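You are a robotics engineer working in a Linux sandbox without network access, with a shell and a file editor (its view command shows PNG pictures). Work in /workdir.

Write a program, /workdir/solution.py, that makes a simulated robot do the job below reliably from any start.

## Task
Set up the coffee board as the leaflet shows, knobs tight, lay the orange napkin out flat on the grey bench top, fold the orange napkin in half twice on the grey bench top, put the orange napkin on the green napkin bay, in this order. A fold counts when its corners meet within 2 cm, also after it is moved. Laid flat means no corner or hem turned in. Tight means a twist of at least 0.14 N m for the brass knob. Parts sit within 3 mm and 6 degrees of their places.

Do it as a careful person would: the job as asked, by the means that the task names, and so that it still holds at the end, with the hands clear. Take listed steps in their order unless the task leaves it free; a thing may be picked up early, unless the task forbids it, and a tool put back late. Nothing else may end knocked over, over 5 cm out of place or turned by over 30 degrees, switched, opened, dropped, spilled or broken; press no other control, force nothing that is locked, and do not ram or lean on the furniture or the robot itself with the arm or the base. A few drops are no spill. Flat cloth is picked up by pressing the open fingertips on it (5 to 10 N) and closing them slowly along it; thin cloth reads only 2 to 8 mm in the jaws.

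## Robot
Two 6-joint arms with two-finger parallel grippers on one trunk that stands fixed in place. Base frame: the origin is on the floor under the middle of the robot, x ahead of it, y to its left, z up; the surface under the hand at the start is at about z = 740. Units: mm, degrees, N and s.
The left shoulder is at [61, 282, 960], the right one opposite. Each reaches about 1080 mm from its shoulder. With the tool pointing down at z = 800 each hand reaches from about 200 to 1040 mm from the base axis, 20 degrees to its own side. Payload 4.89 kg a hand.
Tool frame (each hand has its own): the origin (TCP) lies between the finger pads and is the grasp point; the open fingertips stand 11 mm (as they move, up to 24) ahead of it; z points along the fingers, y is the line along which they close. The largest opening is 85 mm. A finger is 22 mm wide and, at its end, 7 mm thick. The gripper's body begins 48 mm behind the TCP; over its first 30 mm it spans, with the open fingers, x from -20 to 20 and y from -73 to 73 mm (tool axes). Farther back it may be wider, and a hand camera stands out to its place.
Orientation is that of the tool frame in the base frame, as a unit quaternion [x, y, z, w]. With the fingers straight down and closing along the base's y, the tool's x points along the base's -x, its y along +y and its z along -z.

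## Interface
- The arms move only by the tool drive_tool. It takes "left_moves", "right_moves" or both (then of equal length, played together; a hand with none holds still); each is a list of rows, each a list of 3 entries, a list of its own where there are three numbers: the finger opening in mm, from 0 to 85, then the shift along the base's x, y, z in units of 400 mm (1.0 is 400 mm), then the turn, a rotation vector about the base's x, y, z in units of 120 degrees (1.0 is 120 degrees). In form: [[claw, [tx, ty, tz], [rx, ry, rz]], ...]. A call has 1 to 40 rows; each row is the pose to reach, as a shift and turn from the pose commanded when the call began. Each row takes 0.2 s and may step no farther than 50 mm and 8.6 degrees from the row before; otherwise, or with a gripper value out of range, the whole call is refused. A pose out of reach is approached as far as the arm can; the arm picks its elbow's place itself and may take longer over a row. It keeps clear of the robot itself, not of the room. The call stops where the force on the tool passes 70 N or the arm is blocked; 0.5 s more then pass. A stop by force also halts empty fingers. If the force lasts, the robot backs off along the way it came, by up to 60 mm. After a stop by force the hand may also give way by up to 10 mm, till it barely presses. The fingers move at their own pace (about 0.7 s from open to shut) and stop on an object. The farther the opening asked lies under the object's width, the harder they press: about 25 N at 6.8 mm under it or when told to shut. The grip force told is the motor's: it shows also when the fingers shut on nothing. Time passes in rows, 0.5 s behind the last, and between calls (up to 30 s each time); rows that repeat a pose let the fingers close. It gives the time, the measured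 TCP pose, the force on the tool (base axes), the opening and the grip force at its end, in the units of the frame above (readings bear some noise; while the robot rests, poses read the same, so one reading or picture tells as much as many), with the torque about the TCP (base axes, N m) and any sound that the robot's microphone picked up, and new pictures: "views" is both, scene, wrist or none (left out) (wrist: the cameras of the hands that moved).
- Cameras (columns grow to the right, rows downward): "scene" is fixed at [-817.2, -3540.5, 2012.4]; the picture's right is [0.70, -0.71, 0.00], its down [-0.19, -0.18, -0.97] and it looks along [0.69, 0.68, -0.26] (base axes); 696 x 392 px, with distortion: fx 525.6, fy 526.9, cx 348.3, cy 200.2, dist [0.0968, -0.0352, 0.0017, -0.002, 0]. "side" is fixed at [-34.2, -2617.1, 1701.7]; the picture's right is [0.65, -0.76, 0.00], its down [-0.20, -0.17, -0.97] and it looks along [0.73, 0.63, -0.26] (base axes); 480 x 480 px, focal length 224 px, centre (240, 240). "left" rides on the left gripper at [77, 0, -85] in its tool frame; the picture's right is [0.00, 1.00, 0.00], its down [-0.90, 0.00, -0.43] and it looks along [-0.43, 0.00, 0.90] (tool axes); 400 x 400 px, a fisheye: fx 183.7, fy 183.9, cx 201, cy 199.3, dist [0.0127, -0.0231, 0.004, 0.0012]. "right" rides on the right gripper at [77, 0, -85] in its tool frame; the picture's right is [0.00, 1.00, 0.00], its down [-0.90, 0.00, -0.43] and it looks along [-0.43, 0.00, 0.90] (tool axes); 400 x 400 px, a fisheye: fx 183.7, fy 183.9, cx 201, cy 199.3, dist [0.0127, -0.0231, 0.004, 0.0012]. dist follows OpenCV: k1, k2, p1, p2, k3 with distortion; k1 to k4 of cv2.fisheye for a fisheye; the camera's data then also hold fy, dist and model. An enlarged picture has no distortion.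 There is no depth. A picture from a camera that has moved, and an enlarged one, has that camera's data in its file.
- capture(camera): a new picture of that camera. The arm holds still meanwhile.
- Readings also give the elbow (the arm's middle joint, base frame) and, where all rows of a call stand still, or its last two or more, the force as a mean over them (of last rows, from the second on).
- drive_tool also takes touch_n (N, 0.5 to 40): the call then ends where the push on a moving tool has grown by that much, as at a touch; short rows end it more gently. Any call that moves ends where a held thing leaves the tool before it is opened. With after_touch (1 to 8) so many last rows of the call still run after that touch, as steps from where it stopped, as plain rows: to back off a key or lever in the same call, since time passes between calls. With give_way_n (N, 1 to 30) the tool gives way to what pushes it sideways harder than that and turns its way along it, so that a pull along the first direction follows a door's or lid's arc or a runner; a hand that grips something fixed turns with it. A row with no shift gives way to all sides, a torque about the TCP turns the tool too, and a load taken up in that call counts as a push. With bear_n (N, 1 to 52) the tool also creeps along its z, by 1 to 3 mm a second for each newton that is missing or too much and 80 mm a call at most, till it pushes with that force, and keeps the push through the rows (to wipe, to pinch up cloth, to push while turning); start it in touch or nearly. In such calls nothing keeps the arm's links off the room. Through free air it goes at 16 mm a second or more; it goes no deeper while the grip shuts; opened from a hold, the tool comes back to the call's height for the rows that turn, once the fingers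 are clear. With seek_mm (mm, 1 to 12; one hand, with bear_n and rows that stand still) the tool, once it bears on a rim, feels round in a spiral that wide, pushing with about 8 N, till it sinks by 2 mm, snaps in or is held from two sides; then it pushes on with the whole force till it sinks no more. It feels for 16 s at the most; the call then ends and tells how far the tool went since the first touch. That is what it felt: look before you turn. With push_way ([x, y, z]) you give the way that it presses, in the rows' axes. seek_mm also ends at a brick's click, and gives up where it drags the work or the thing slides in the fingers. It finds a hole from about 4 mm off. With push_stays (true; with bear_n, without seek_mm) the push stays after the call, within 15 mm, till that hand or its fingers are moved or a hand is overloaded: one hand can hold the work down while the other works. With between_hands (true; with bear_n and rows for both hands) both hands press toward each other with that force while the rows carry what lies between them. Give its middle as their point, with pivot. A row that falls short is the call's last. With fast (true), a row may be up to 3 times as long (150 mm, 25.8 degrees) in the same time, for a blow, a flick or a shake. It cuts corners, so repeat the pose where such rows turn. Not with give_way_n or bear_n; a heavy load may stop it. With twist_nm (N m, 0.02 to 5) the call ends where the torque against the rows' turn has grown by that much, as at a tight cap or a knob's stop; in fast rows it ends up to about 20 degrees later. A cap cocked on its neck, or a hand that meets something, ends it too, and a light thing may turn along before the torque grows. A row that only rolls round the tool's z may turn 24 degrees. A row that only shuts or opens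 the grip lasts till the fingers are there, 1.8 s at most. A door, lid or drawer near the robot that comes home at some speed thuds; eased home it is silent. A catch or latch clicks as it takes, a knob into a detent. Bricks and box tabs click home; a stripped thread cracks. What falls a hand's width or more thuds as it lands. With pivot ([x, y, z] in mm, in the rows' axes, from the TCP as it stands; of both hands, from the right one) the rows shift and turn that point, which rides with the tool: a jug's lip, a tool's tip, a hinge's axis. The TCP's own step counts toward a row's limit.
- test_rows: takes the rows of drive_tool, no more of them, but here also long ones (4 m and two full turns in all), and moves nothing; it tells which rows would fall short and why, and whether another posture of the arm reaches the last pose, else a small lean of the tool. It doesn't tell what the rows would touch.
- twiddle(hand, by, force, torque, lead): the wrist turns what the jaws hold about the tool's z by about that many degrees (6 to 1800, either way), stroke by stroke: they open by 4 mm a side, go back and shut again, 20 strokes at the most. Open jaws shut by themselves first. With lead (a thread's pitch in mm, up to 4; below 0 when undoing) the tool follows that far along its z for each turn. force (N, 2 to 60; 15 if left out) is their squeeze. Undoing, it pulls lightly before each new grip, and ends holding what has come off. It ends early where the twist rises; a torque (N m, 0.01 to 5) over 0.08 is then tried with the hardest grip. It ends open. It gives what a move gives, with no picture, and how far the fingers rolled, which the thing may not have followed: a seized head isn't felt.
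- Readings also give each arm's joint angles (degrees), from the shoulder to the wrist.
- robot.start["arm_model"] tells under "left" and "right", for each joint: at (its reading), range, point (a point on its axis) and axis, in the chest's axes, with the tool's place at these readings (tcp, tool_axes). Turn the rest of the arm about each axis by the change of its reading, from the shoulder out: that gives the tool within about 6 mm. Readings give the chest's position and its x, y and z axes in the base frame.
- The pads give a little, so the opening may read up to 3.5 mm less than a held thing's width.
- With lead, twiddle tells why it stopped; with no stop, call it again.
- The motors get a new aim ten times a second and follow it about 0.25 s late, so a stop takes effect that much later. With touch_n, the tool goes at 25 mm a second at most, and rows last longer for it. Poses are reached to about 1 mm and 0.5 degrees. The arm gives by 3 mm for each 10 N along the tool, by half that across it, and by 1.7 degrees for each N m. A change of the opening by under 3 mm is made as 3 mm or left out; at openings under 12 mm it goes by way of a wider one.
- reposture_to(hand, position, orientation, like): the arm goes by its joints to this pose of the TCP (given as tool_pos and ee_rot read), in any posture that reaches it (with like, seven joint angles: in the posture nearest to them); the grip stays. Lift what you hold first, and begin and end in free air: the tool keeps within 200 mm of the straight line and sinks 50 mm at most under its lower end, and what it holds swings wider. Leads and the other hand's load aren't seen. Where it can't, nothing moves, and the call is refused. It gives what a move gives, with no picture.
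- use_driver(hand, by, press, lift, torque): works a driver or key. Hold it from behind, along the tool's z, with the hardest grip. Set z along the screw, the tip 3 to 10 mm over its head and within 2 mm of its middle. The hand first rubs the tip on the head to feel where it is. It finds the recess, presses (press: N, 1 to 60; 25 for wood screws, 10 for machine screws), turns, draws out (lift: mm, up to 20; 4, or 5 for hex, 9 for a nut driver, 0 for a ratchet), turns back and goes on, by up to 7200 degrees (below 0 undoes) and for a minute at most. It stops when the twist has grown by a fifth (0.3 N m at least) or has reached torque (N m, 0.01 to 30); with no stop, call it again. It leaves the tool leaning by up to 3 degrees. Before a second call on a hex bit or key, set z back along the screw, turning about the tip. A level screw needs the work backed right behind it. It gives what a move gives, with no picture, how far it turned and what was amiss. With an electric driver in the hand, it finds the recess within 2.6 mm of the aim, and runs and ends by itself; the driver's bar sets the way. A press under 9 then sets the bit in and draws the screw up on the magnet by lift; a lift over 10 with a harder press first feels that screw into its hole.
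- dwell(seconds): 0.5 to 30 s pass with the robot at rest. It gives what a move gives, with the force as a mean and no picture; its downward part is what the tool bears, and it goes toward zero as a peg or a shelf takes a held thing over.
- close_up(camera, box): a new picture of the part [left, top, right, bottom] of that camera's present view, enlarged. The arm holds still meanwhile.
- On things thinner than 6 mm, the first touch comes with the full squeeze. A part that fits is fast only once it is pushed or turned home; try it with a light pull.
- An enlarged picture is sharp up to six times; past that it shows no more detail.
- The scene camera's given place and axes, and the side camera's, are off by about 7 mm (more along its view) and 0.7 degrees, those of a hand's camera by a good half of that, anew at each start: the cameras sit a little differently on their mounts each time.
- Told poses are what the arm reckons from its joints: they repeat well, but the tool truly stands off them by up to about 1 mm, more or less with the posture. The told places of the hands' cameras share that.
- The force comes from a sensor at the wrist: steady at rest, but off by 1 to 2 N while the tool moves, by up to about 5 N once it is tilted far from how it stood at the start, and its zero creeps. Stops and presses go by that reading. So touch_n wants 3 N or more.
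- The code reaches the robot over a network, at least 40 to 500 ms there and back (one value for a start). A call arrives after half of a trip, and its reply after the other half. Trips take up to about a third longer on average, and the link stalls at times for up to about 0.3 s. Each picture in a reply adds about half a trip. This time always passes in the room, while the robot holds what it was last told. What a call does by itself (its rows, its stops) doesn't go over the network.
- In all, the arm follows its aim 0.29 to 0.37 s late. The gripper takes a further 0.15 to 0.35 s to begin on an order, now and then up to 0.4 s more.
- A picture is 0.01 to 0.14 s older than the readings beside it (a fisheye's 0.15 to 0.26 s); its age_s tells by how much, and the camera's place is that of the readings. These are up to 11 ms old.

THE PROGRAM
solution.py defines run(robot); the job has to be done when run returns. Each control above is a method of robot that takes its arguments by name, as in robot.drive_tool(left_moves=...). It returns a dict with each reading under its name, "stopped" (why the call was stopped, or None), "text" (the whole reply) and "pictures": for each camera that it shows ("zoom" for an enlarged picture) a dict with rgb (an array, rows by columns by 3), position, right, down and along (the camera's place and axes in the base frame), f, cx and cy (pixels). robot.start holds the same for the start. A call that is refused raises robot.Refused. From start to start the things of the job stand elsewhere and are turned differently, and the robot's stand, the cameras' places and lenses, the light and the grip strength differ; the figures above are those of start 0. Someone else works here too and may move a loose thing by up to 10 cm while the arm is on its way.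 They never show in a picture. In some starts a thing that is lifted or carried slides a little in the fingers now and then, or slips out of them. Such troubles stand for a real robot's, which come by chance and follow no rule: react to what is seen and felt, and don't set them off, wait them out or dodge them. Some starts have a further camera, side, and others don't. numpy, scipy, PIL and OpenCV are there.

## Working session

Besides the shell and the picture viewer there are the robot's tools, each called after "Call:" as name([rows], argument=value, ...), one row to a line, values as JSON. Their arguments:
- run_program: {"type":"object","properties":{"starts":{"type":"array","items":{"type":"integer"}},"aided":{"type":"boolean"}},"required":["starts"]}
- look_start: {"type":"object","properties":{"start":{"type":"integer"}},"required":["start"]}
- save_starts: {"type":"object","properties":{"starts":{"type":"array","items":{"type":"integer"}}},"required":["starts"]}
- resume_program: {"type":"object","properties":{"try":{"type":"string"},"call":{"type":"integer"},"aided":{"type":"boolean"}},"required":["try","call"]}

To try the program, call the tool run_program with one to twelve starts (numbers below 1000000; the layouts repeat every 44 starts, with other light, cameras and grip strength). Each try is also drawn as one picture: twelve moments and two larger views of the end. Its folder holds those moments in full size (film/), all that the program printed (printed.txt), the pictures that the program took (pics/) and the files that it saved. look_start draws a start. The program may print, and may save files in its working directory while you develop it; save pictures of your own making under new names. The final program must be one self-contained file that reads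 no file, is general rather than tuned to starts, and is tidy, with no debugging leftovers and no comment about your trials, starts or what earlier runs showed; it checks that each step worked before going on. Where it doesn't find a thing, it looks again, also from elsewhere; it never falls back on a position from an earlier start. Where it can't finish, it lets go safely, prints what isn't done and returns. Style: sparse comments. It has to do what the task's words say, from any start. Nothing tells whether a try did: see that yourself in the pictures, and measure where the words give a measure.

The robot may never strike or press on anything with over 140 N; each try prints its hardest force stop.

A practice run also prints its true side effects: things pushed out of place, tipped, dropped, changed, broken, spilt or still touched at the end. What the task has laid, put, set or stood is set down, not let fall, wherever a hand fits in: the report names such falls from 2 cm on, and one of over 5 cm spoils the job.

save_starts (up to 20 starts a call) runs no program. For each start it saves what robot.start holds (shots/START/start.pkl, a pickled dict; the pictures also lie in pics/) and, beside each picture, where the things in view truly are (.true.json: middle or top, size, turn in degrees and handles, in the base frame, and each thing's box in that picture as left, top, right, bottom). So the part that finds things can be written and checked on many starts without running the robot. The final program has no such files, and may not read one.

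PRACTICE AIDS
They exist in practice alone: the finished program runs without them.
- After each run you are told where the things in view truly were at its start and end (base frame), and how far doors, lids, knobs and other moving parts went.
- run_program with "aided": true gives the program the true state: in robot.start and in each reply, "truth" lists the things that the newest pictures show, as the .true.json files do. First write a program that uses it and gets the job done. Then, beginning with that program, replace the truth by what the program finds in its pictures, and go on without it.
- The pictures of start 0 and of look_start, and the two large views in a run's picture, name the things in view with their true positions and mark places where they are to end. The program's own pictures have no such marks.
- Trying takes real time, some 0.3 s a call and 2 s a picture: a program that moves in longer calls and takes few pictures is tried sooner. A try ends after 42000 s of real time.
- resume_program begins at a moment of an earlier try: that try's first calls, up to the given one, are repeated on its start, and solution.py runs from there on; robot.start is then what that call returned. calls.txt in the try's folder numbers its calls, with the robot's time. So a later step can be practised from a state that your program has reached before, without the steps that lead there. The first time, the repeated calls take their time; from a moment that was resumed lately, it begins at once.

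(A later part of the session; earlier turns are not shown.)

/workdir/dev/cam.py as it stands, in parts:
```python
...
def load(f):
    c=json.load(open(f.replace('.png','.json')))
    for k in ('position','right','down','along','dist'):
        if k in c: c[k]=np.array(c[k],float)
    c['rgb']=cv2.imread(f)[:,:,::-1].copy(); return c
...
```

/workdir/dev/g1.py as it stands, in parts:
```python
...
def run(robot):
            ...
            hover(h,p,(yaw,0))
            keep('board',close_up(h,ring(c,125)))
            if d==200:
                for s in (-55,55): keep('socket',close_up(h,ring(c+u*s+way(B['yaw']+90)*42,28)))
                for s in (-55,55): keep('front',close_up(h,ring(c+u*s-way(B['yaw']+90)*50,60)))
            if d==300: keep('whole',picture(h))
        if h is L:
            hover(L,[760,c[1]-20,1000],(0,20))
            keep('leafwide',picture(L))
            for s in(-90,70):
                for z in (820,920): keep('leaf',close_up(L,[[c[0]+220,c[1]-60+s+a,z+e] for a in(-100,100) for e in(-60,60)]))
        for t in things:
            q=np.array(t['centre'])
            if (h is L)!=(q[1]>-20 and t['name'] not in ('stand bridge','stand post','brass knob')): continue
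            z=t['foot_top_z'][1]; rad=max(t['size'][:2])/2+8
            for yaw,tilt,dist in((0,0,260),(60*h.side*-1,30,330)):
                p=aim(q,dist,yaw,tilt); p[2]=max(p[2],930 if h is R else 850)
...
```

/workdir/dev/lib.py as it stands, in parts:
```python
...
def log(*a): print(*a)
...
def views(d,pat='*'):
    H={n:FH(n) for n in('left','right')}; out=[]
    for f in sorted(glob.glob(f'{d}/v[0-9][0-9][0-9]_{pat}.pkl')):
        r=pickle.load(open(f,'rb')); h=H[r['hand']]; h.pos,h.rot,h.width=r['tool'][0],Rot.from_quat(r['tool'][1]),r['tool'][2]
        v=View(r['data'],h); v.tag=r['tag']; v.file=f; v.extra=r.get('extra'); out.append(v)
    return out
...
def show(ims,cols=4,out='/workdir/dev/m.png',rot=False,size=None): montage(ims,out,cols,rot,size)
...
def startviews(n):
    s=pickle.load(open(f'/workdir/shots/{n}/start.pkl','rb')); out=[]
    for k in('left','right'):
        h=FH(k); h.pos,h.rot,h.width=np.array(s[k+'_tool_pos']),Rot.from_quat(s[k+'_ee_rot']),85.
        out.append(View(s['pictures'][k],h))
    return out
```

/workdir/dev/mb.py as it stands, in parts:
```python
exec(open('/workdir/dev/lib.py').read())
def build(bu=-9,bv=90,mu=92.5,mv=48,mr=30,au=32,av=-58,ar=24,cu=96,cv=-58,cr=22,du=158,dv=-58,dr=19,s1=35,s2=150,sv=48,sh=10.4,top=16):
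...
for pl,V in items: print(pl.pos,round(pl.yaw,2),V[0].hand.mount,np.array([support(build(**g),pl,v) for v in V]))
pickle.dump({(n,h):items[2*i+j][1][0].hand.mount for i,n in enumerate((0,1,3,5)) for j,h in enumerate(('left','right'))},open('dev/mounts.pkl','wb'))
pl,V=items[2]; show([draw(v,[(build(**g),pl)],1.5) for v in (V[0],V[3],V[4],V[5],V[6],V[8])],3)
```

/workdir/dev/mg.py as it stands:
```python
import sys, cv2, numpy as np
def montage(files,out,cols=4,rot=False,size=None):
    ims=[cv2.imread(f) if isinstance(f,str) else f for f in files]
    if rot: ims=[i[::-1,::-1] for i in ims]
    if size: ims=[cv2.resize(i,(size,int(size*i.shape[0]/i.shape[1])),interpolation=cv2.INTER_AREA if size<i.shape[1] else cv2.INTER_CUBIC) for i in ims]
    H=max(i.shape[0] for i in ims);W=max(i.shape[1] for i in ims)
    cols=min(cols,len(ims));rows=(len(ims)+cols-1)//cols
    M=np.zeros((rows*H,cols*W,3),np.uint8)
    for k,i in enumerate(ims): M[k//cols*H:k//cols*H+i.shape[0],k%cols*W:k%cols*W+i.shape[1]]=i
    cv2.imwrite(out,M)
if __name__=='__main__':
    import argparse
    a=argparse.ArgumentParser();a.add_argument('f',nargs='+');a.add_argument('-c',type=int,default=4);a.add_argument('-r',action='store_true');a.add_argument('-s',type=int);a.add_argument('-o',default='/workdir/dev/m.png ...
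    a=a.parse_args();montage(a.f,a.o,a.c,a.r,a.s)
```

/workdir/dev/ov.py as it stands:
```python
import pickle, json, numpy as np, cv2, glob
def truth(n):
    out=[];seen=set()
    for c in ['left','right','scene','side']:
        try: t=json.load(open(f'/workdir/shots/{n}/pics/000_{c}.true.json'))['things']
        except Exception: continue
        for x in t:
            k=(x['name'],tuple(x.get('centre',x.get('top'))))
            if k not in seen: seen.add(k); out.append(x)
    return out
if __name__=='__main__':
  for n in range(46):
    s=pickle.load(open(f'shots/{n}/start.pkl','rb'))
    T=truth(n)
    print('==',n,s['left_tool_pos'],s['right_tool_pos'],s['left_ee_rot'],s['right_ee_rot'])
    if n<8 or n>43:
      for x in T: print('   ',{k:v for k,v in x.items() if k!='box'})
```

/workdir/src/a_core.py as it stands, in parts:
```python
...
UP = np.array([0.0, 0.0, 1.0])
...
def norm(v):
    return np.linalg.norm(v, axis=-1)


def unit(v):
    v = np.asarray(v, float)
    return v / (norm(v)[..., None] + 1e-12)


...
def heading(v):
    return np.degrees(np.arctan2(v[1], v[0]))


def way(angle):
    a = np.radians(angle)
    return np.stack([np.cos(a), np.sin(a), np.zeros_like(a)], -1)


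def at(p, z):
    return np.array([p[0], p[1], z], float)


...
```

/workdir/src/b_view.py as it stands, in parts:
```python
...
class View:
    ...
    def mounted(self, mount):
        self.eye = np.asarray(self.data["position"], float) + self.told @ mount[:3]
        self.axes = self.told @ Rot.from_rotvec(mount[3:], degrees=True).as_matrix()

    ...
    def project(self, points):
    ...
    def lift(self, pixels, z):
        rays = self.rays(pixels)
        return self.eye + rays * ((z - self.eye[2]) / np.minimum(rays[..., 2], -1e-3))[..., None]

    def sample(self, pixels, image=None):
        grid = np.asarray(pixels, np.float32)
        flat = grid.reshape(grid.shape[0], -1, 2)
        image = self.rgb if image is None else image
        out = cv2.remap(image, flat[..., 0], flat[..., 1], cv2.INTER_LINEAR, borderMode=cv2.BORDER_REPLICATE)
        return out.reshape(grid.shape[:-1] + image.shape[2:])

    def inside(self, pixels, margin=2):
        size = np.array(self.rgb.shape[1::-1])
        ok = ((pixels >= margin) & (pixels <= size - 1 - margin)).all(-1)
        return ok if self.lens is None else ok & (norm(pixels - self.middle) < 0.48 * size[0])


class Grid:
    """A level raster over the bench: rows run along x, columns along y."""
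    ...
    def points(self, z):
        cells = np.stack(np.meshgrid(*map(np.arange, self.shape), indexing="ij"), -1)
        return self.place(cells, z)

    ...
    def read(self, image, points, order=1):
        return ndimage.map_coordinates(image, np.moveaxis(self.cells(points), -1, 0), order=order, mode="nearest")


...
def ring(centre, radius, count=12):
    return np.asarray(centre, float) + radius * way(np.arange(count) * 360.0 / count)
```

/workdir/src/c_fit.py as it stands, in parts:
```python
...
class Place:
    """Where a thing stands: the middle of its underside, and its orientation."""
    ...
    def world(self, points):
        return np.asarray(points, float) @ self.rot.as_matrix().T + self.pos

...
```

View /workdir/dev/m.png

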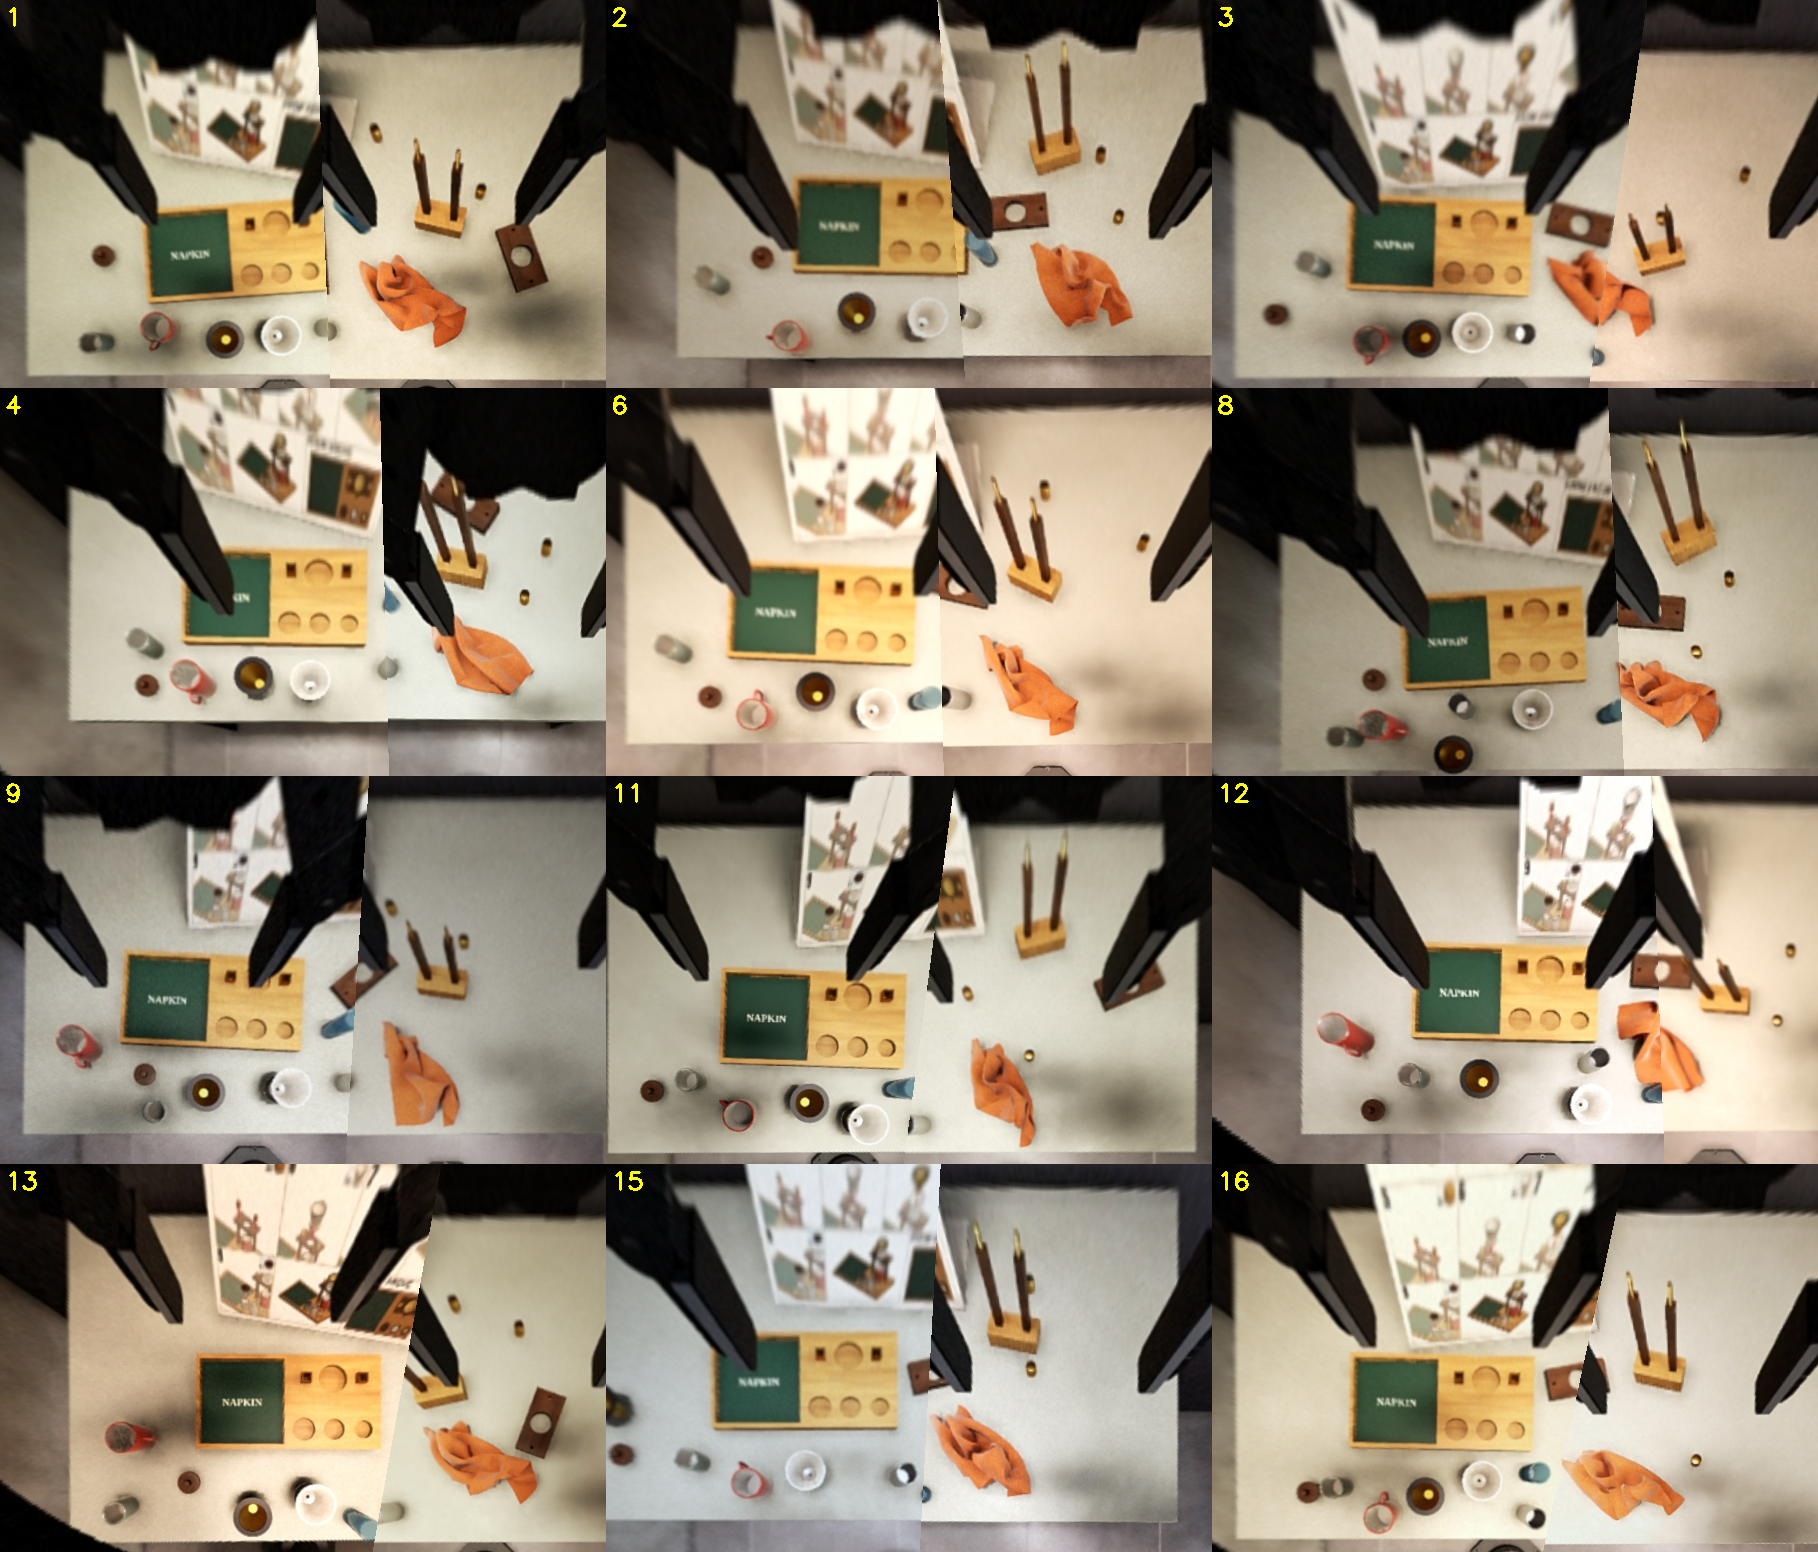

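```bash
cd /workdir && python3 - <<'EOF'
exec(open('dev/lib.py').read())
MO=pickle.load(open('dev/mounts.pkl','rb'))
A=views('runs/011_start5')
for v in A: v.mounted(MO[5,v.hand.name])
L=[v for v in A if v.tag=='leaf']
# bottom edge from pixel picks in the rotated 450 px montage
def px(x,y): return 399-(np.array([x,y])/450*400)
a=L[0].lift(px(336,1307-900),740); b=L[0].lift(px(2,1300-900),740); c=L[2].lift(px(5,1291-900),740); print(a,b,c)
u=unit(a-c); yaw=heading(u); n=way(yaw+90); print(yaw)
ims=[]
for lean in (20,):
  up=UP*np.cos(np.radians(lean))+n*np.sin(np.radians(lean))
  s,t=np.meshgrid(np.arange(-400,30,.5),np.arange(320,-20,-.5)); P=a+s[...,None]*u+t[...,None]*up
  for v in [v for v in A if v.tag=='leafwide']+[v for v in A if v.tag=='whole' and v.hand.name=='right']+[None]:
    if v is None:
        im=np.zeros(P.shape,np.float32)
        for w in L[::-1]: q=w.project(P); ok=w.inside(q); im[ok]=w.sample(q)[ok]
    else: im=v.sample(v.project(P))
    im=im[:,:,::-1].astype(np.uint8).copy()
    for k in range(-400,30,40): cv2.line(im,(int((k+400)/.5),660),(int((k+400)/.5),680),(255,0,0)); cv2.putText(im,str(k),(int((k+400)/.5),670),0,.4,(255,0,0))
    for k in range(0,320,20): cv2.line(im,(840,int((320-k)/.5)),(860,int((320-k)/.5)),(255,255,0)); cv2.putText(im,str(k),(830,int((320-k)/.5)),0,.4,(255,255,0))
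    ims.append(im)
show(ims,2)
EOF
```

```text
[925.75 -60.54 740.  ] [929.65 142.62 740.  ] [931.88 336.08 740.  ]
-90.88550754308692
```

View /workdir/dev/m.png

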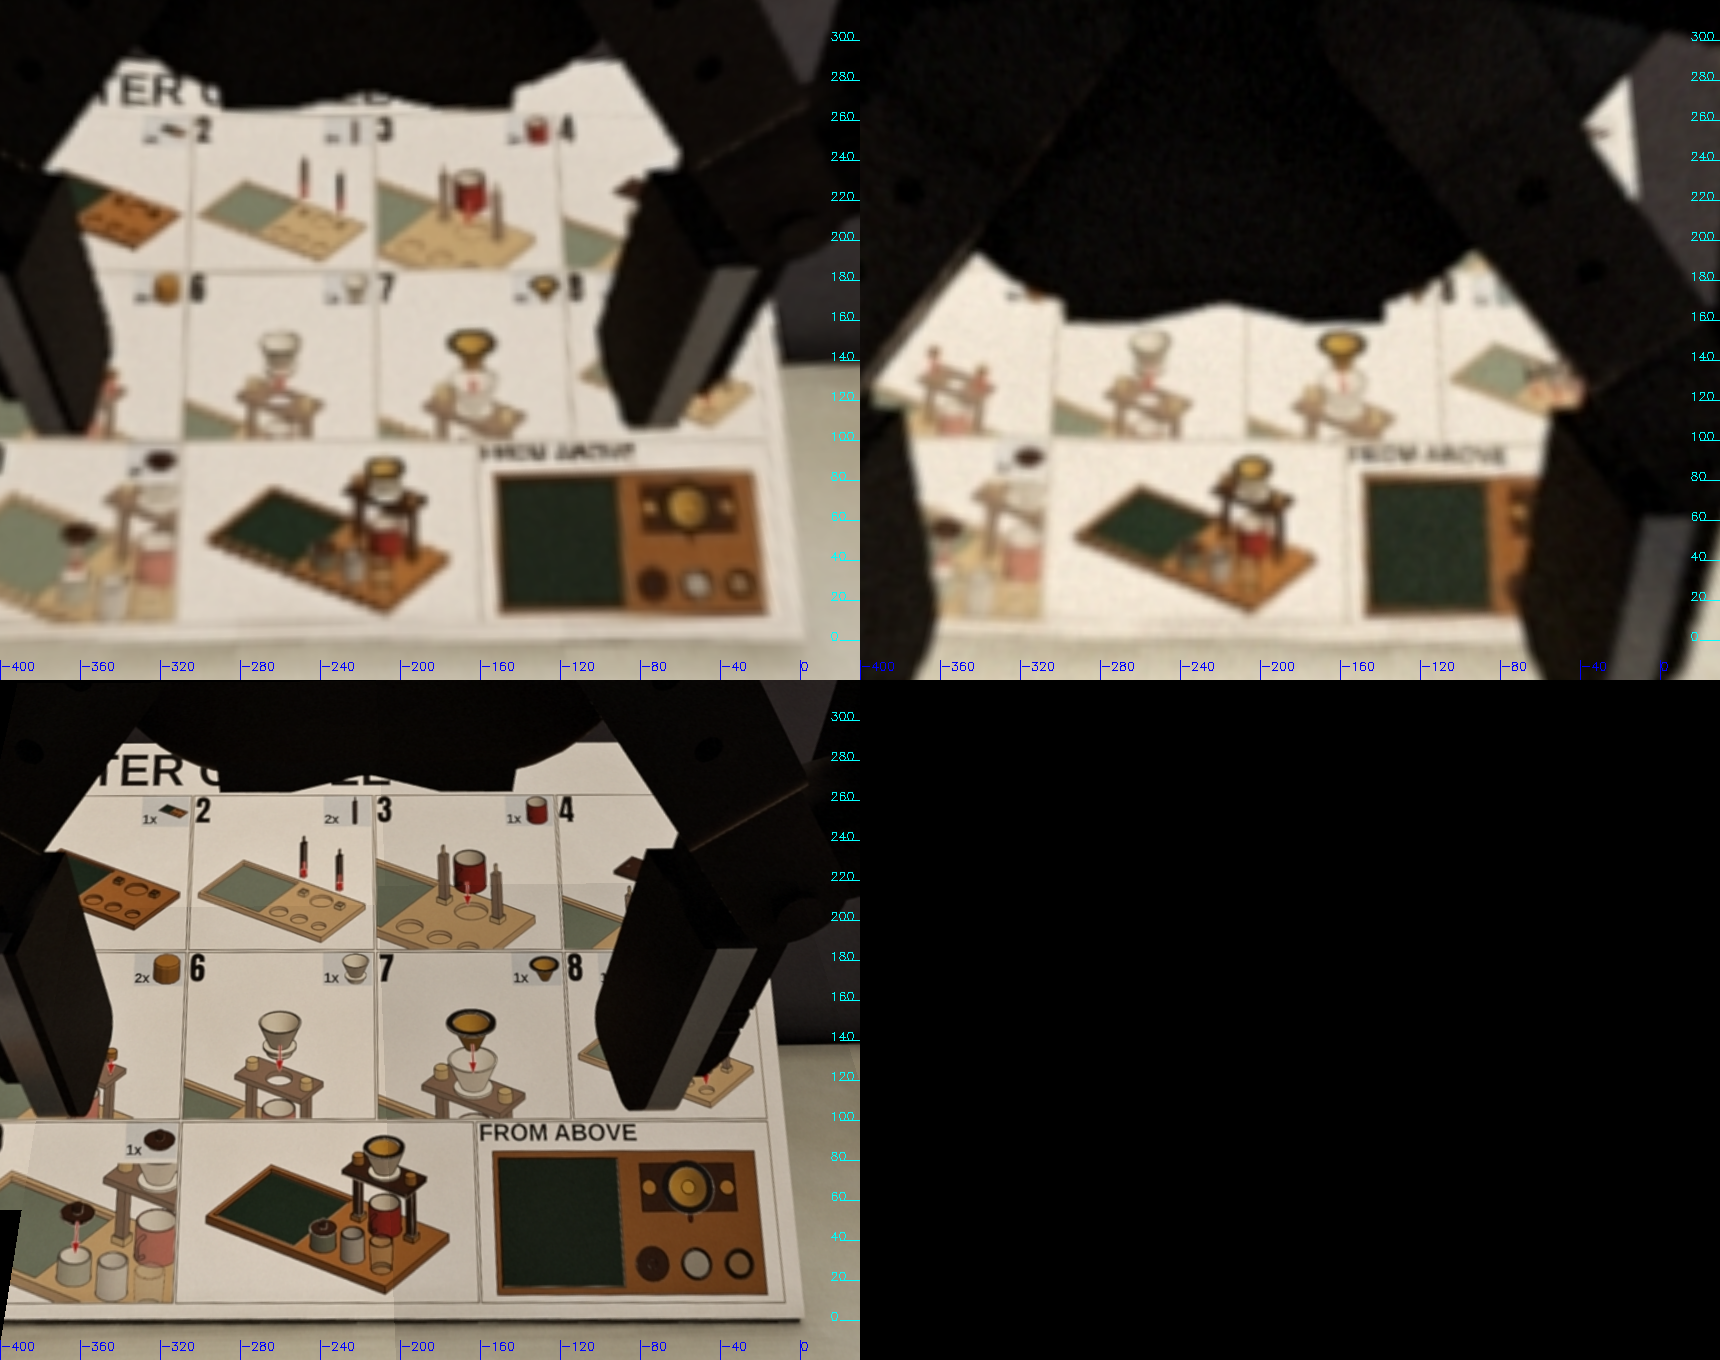

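```bash
cd /workdir && cat > dev/col.py <<'EOF'
exec(open('/workdir/dev/lib.py').read())
MO=pickle.load(open('dev/mounts.pkl','rb'))
def bench(v):
    P=Grid((550,-250),(900,650),6).points(740); c=v.sample(v.project(P)).reshape(-1,3)
    c=c[c.min(1)>np.percentile(c.min(1),55)]; return np.median(c,0)
def feat(c,w): 
    c=np.log((c/w*200+8)/208); return np.stack([c.mean(-1),c[...,0]-c[...,1],c[...,2]-c[...,1]],-1)
S={'coffee board':{'wood':[[x,y,16] for x in(10,60,120,180) for y in(-15,0,-90)],'bay':[[x,y,8] for x in(-150,-50) for y in(-50,50)]},
 'stand bridge':{'bridge':[[x,y,10] for x in(-40,40) for y in(-15,15)]},
 'sugar pot lid':{'lid':ring([0,0,10],14,4)},'brass knob':{'knob':[[0,0,12]]},
 'mesh filter':{'fring':ring([0,0,45],33,4),'fin':ring([0,0,45],15,4)},
 'small water glass':{'glass':np.r_[ring([0,0,62],8,4)]},'enamel mug':{'mug':[[0,10.5,10]]},'sugar pot':{'sugarin':ring([0,0,40],8,4)},'milk pot':{'milkin':ring([0,0,55],10,4)},
 'coffee dripper':{'dripin':ring([0,0,62],22,4)},'stand post':{'post':[[0,0,60],[0,0,80]]},'orange napkin':{'nap':[[0,0,0]]}}
D={}
for n in range(46):
    for v in startviews(n):
        w=bench(v); D.setdefault('white',[]).append(w[None]/255)
        for t in truth(n):
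            if t['name'] in S:
                pl=Place(at(t['centre'],t['foot_top_z'][0]),t['yaw']) if 'yaw' in t else Place(t['centre'])
                px=v.project(pl.pos)
                if px[1]>215 or abs(px[0]-200)>125: continue
                for k,p in S[t['name']].items(): D.setdefault(k,[]).append(feat(v.sample(v.project(pl.world(p))),w))
for k,x in D.items():
    x=np.concatenate(x); print(f'{k:8s}',len(x),*[np.percentile(x[:,i],[3,15,50,85,97]) for i in range(3)])
print('close-ups')
S['enamel mug']={'mugrim':ring([0,10.5,60],27.6,8)}; S['sugar pot']['sugarrim']=ring([0,0,40],21.5,8); S['milk pot']['milkrim']=ring([0,0,55],19.5,8); S['coffee dripper']['driprim']=ring([0,0,62],35.5,8); S['brass knob']['knob']=ring([0,0,15],6,6); S['stand post']['stud']=[[0,0,120]]
D={}
for n in (0,1,3,5):
    A=views(f'runs/011_start{n}'); W={v.hand.name:bench(v) for v in A if v.tag=='whole'}
    for v in A:
        v.mounted(MO[n,v.hand.name])
        for t in json.load(open(f'runs/011_start{n}/truth.json')):
            if t['name'] in S and t['name'].split()[-1]==v.tag and norm(v.project(t['centre'])-200)<45:
                pl=Place(at(t['centre'],t['foot_top_z'][0]),t['yaw'])
                for k,p in S[t['name']].items(): D.setdefault(k,[]).append(feat(v.sample(v.project(pl.world(p))),W[v.hand.name]))
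                D.setdefault('bench',[]).append(feat(v.rgb[[10,10,390,390],[10,390,10,390]],W[v.hand.name]))
for k,x in D.items():
    x=np.concatenate(x); print(f'{k:8s}',len(x),*[np.percentile(x[:,i],[3,15,50,85,97]) for i in range(3)])
EOF
python3 dev/col.py
```

```text
white    92 [0.7  0.8  0.85 0.95 1.  ] [0.67 0.75 0.81 0.9  0.97] [0.59 0.65 0.73 0.81 0.88]
wood     360 [-0.46 -0.26 -0.17 -0.08 -0.04] [0.04 0.1  0.16 0.22 0.31] [-0.53 -0.48 -0.42 -0.33 -0.25]
bay      120 [-1.67 -1.37 -1.19 -1.01 -0.91] [-0.49 -0.44 -0.38 -0.31 -0.22] [-0.24 -0.22 -0.19 -0.17 -0.15]
dripin   188 [-0.28 -0.12 -0.02  0.07  0.13] [-0.02 -0.    0.02  0.04  0.06] [-0.06 -0.03  0.    0.03  0.05]
fring    180 [-1.86 -1.48 -0.94 -0.42 -0.2 ] [0.01 0.04 0.09 0.15 0.28] [-0.2  -0.07 -0.02  0.01  0.02]
fin      180 [-2.26 -2.05 -1.81 -0.81 -0.11] [0.02 0.29 0.58 0.71 0.87] [-1.65 -1.42 -1.26 -0.85 -0.47]
sugarin  120 [-1.07 -0.91 -0.63 -0.43 -0.18] [0.04 0.06 0.09 0.12 0.14] [-0.14 -0.11 -0.08 -0.05 -0.03]
milkin   212 [-2.11 -1.71 -1.37 -0.6   0.14] [-0.03  0.    0.06  0.11  0.15] [-0.13 -0.06 -0.02  0.04  0.08]
glass    220 [-0.59 -0.42 -0.32 -0.24 -0.14] [-0.32 -0.28 -0.24 -0.18 -0.11] [0.06 0.08 0.11 0.14 0.16]
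lid      108 [-1.76 -1.61 -1.34 -1.15 -0.78] [0.27 0.39 0.45 0.49 0.54] [-0.47 -0.41 -0.34 -0.26 -0.15]
post     30 [-2.12 -1.84 -1.43 -0.88  0.03] [0.01 0.24 0.39 0.52 0.56] [-0.67 -0.56 -0.35 -0.22  0.  ]
knob     32 [-1.92 -1.68 -0.96 -0.04  0.03] [-0.01  0.07  0.29  0.45  0.51] [-1.42 -1.15 -0.74 -0.28 -0.13]
nap      50 [-1.5  -0.97 -0.61 -0.36 -0.25] [0.28 0.44 0.54 0.75 1.  ] [-0.78 -0.62 -0.51 -0.32 -0.24]
mug      41 [-1.23 -0.92 -0.62 -0.19 -0.11] [0.03 0.06 0.11 0.88 1.03] [-0.24 -0.19 -0.06 -0.03  0.  ]
bridge   84 [-1.44 -1.22 -1.01 -0.91 -0.85] [0.37 0.4  0.46 0.52 0.55] [-0.45 -0.42 -0.35 -0.28 -0.23]
close-ups
dripin   32 [-2.76 -0.35 -0.13  0.02  0.06] [0.01 0.01 0.04 0.07 0.09] [-0.09 -0.07 -0.03  0.01  0.02]
driprim  64 [-0.98 -0.26  0.19  0.25  0.28] [-0.05 -0.04 -0.02  0.03  0.06] [-0.02  0.    0.06  0.09  0.1 ]
bench    352 [-1.7  -0.96 -0.27 -0.05  0.06] [-0.08  0.    0.02  0.22  0.66] [-0.85 -0.4  -0.05 -0.01  0.02]
fring    32 [-2.94 -1.92 -1.57 -1.43 -1.38] [-0.07  0.05  0.09  0.11  0.13] [-0.07 -0.01  0.01  0.04  0.07]
fin      32 [-2.07 -1.93 -1.53 -1.32 -0.4 ] [0.2  0.38 0.43 0.52 0.67] [-1.57 -1.42 -1.34 -1.03 -0.96]
mugrim   64 [-1.83 -1.44 -0.97 -0.59 -0.02] [0.04 0.37 0.97 1.24 1.33] [-0.33 -0.27 -0.17 -0.07  0.08]
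sugarin  32 [-1.41 -1.23 -0.9  -0.6  -0.41] [0.03 0.07 0.09 0.1  0.11] [-0.14 -0.12 -0.08 -0.06 -0.05]
sugarrim 64 [-1.21 -0.88 -0.43 -0.12  0.12] [-0.09 -0.05 -0.03 -0.02 -0.01] [-0.1  -0.09 -0.05  0.    0.06]
milkin   32 [-2.67 -2.49 -1.97 -1.55 -0.1 ] [0.01 0.04 0.08 0.12 0.14] [-0.14 -0.12 -0.05  0.    0.04]
milkrim  64 [-1.41 -0.97 -0.32  0.14  0.25] [-0.06 -0.05  0.01  0.07  0.21] [-0.09 -0.01  0.05  0.12  0.14]
glass    32 [-1.04 -0.92 -0.62 -0.34 -0.3 ] [-0.33 -0.3  -0.27  0.14  0.19] [-0.07 -0.02  0.12  0.14  0.16]
lid      32 [-2.72 -2.24 -1.51 -1.32 -1.24] [0.38 0.46 0.5  0.55 0.64] [-0.53 -0.49 -0.39 -0.28 -0.19]
bridge   32 [-2.57 -1.89 -1.42 -1.19 -1.13] [0.37 0.44 0.51 0.56 0.59] [-0.55 -0.46 -0.38 -0.31 -0.17]
post     22 [-2.21 -2.12 -1.77 -1.52 -1.44] [0.23 0.29 0.35 0.56 0.66] [-0.59 -0.43 -0.29 -0.23 -0.21]
stud     11 [-2.22 -2.08 -1.17 -0.39 -0.14] [0.16 0.23 0.43 0.52 0.57] [-1.36 -1.22 -1.04 -0.72 -0.54]
knob     78 [-2.61 -2.27 -1.59 -0.79 -0.23] [0.17 0.36 0.47 0.59 0.7 ] [-1.4  -1.24 -1.02 -0.73 -0.36]
```

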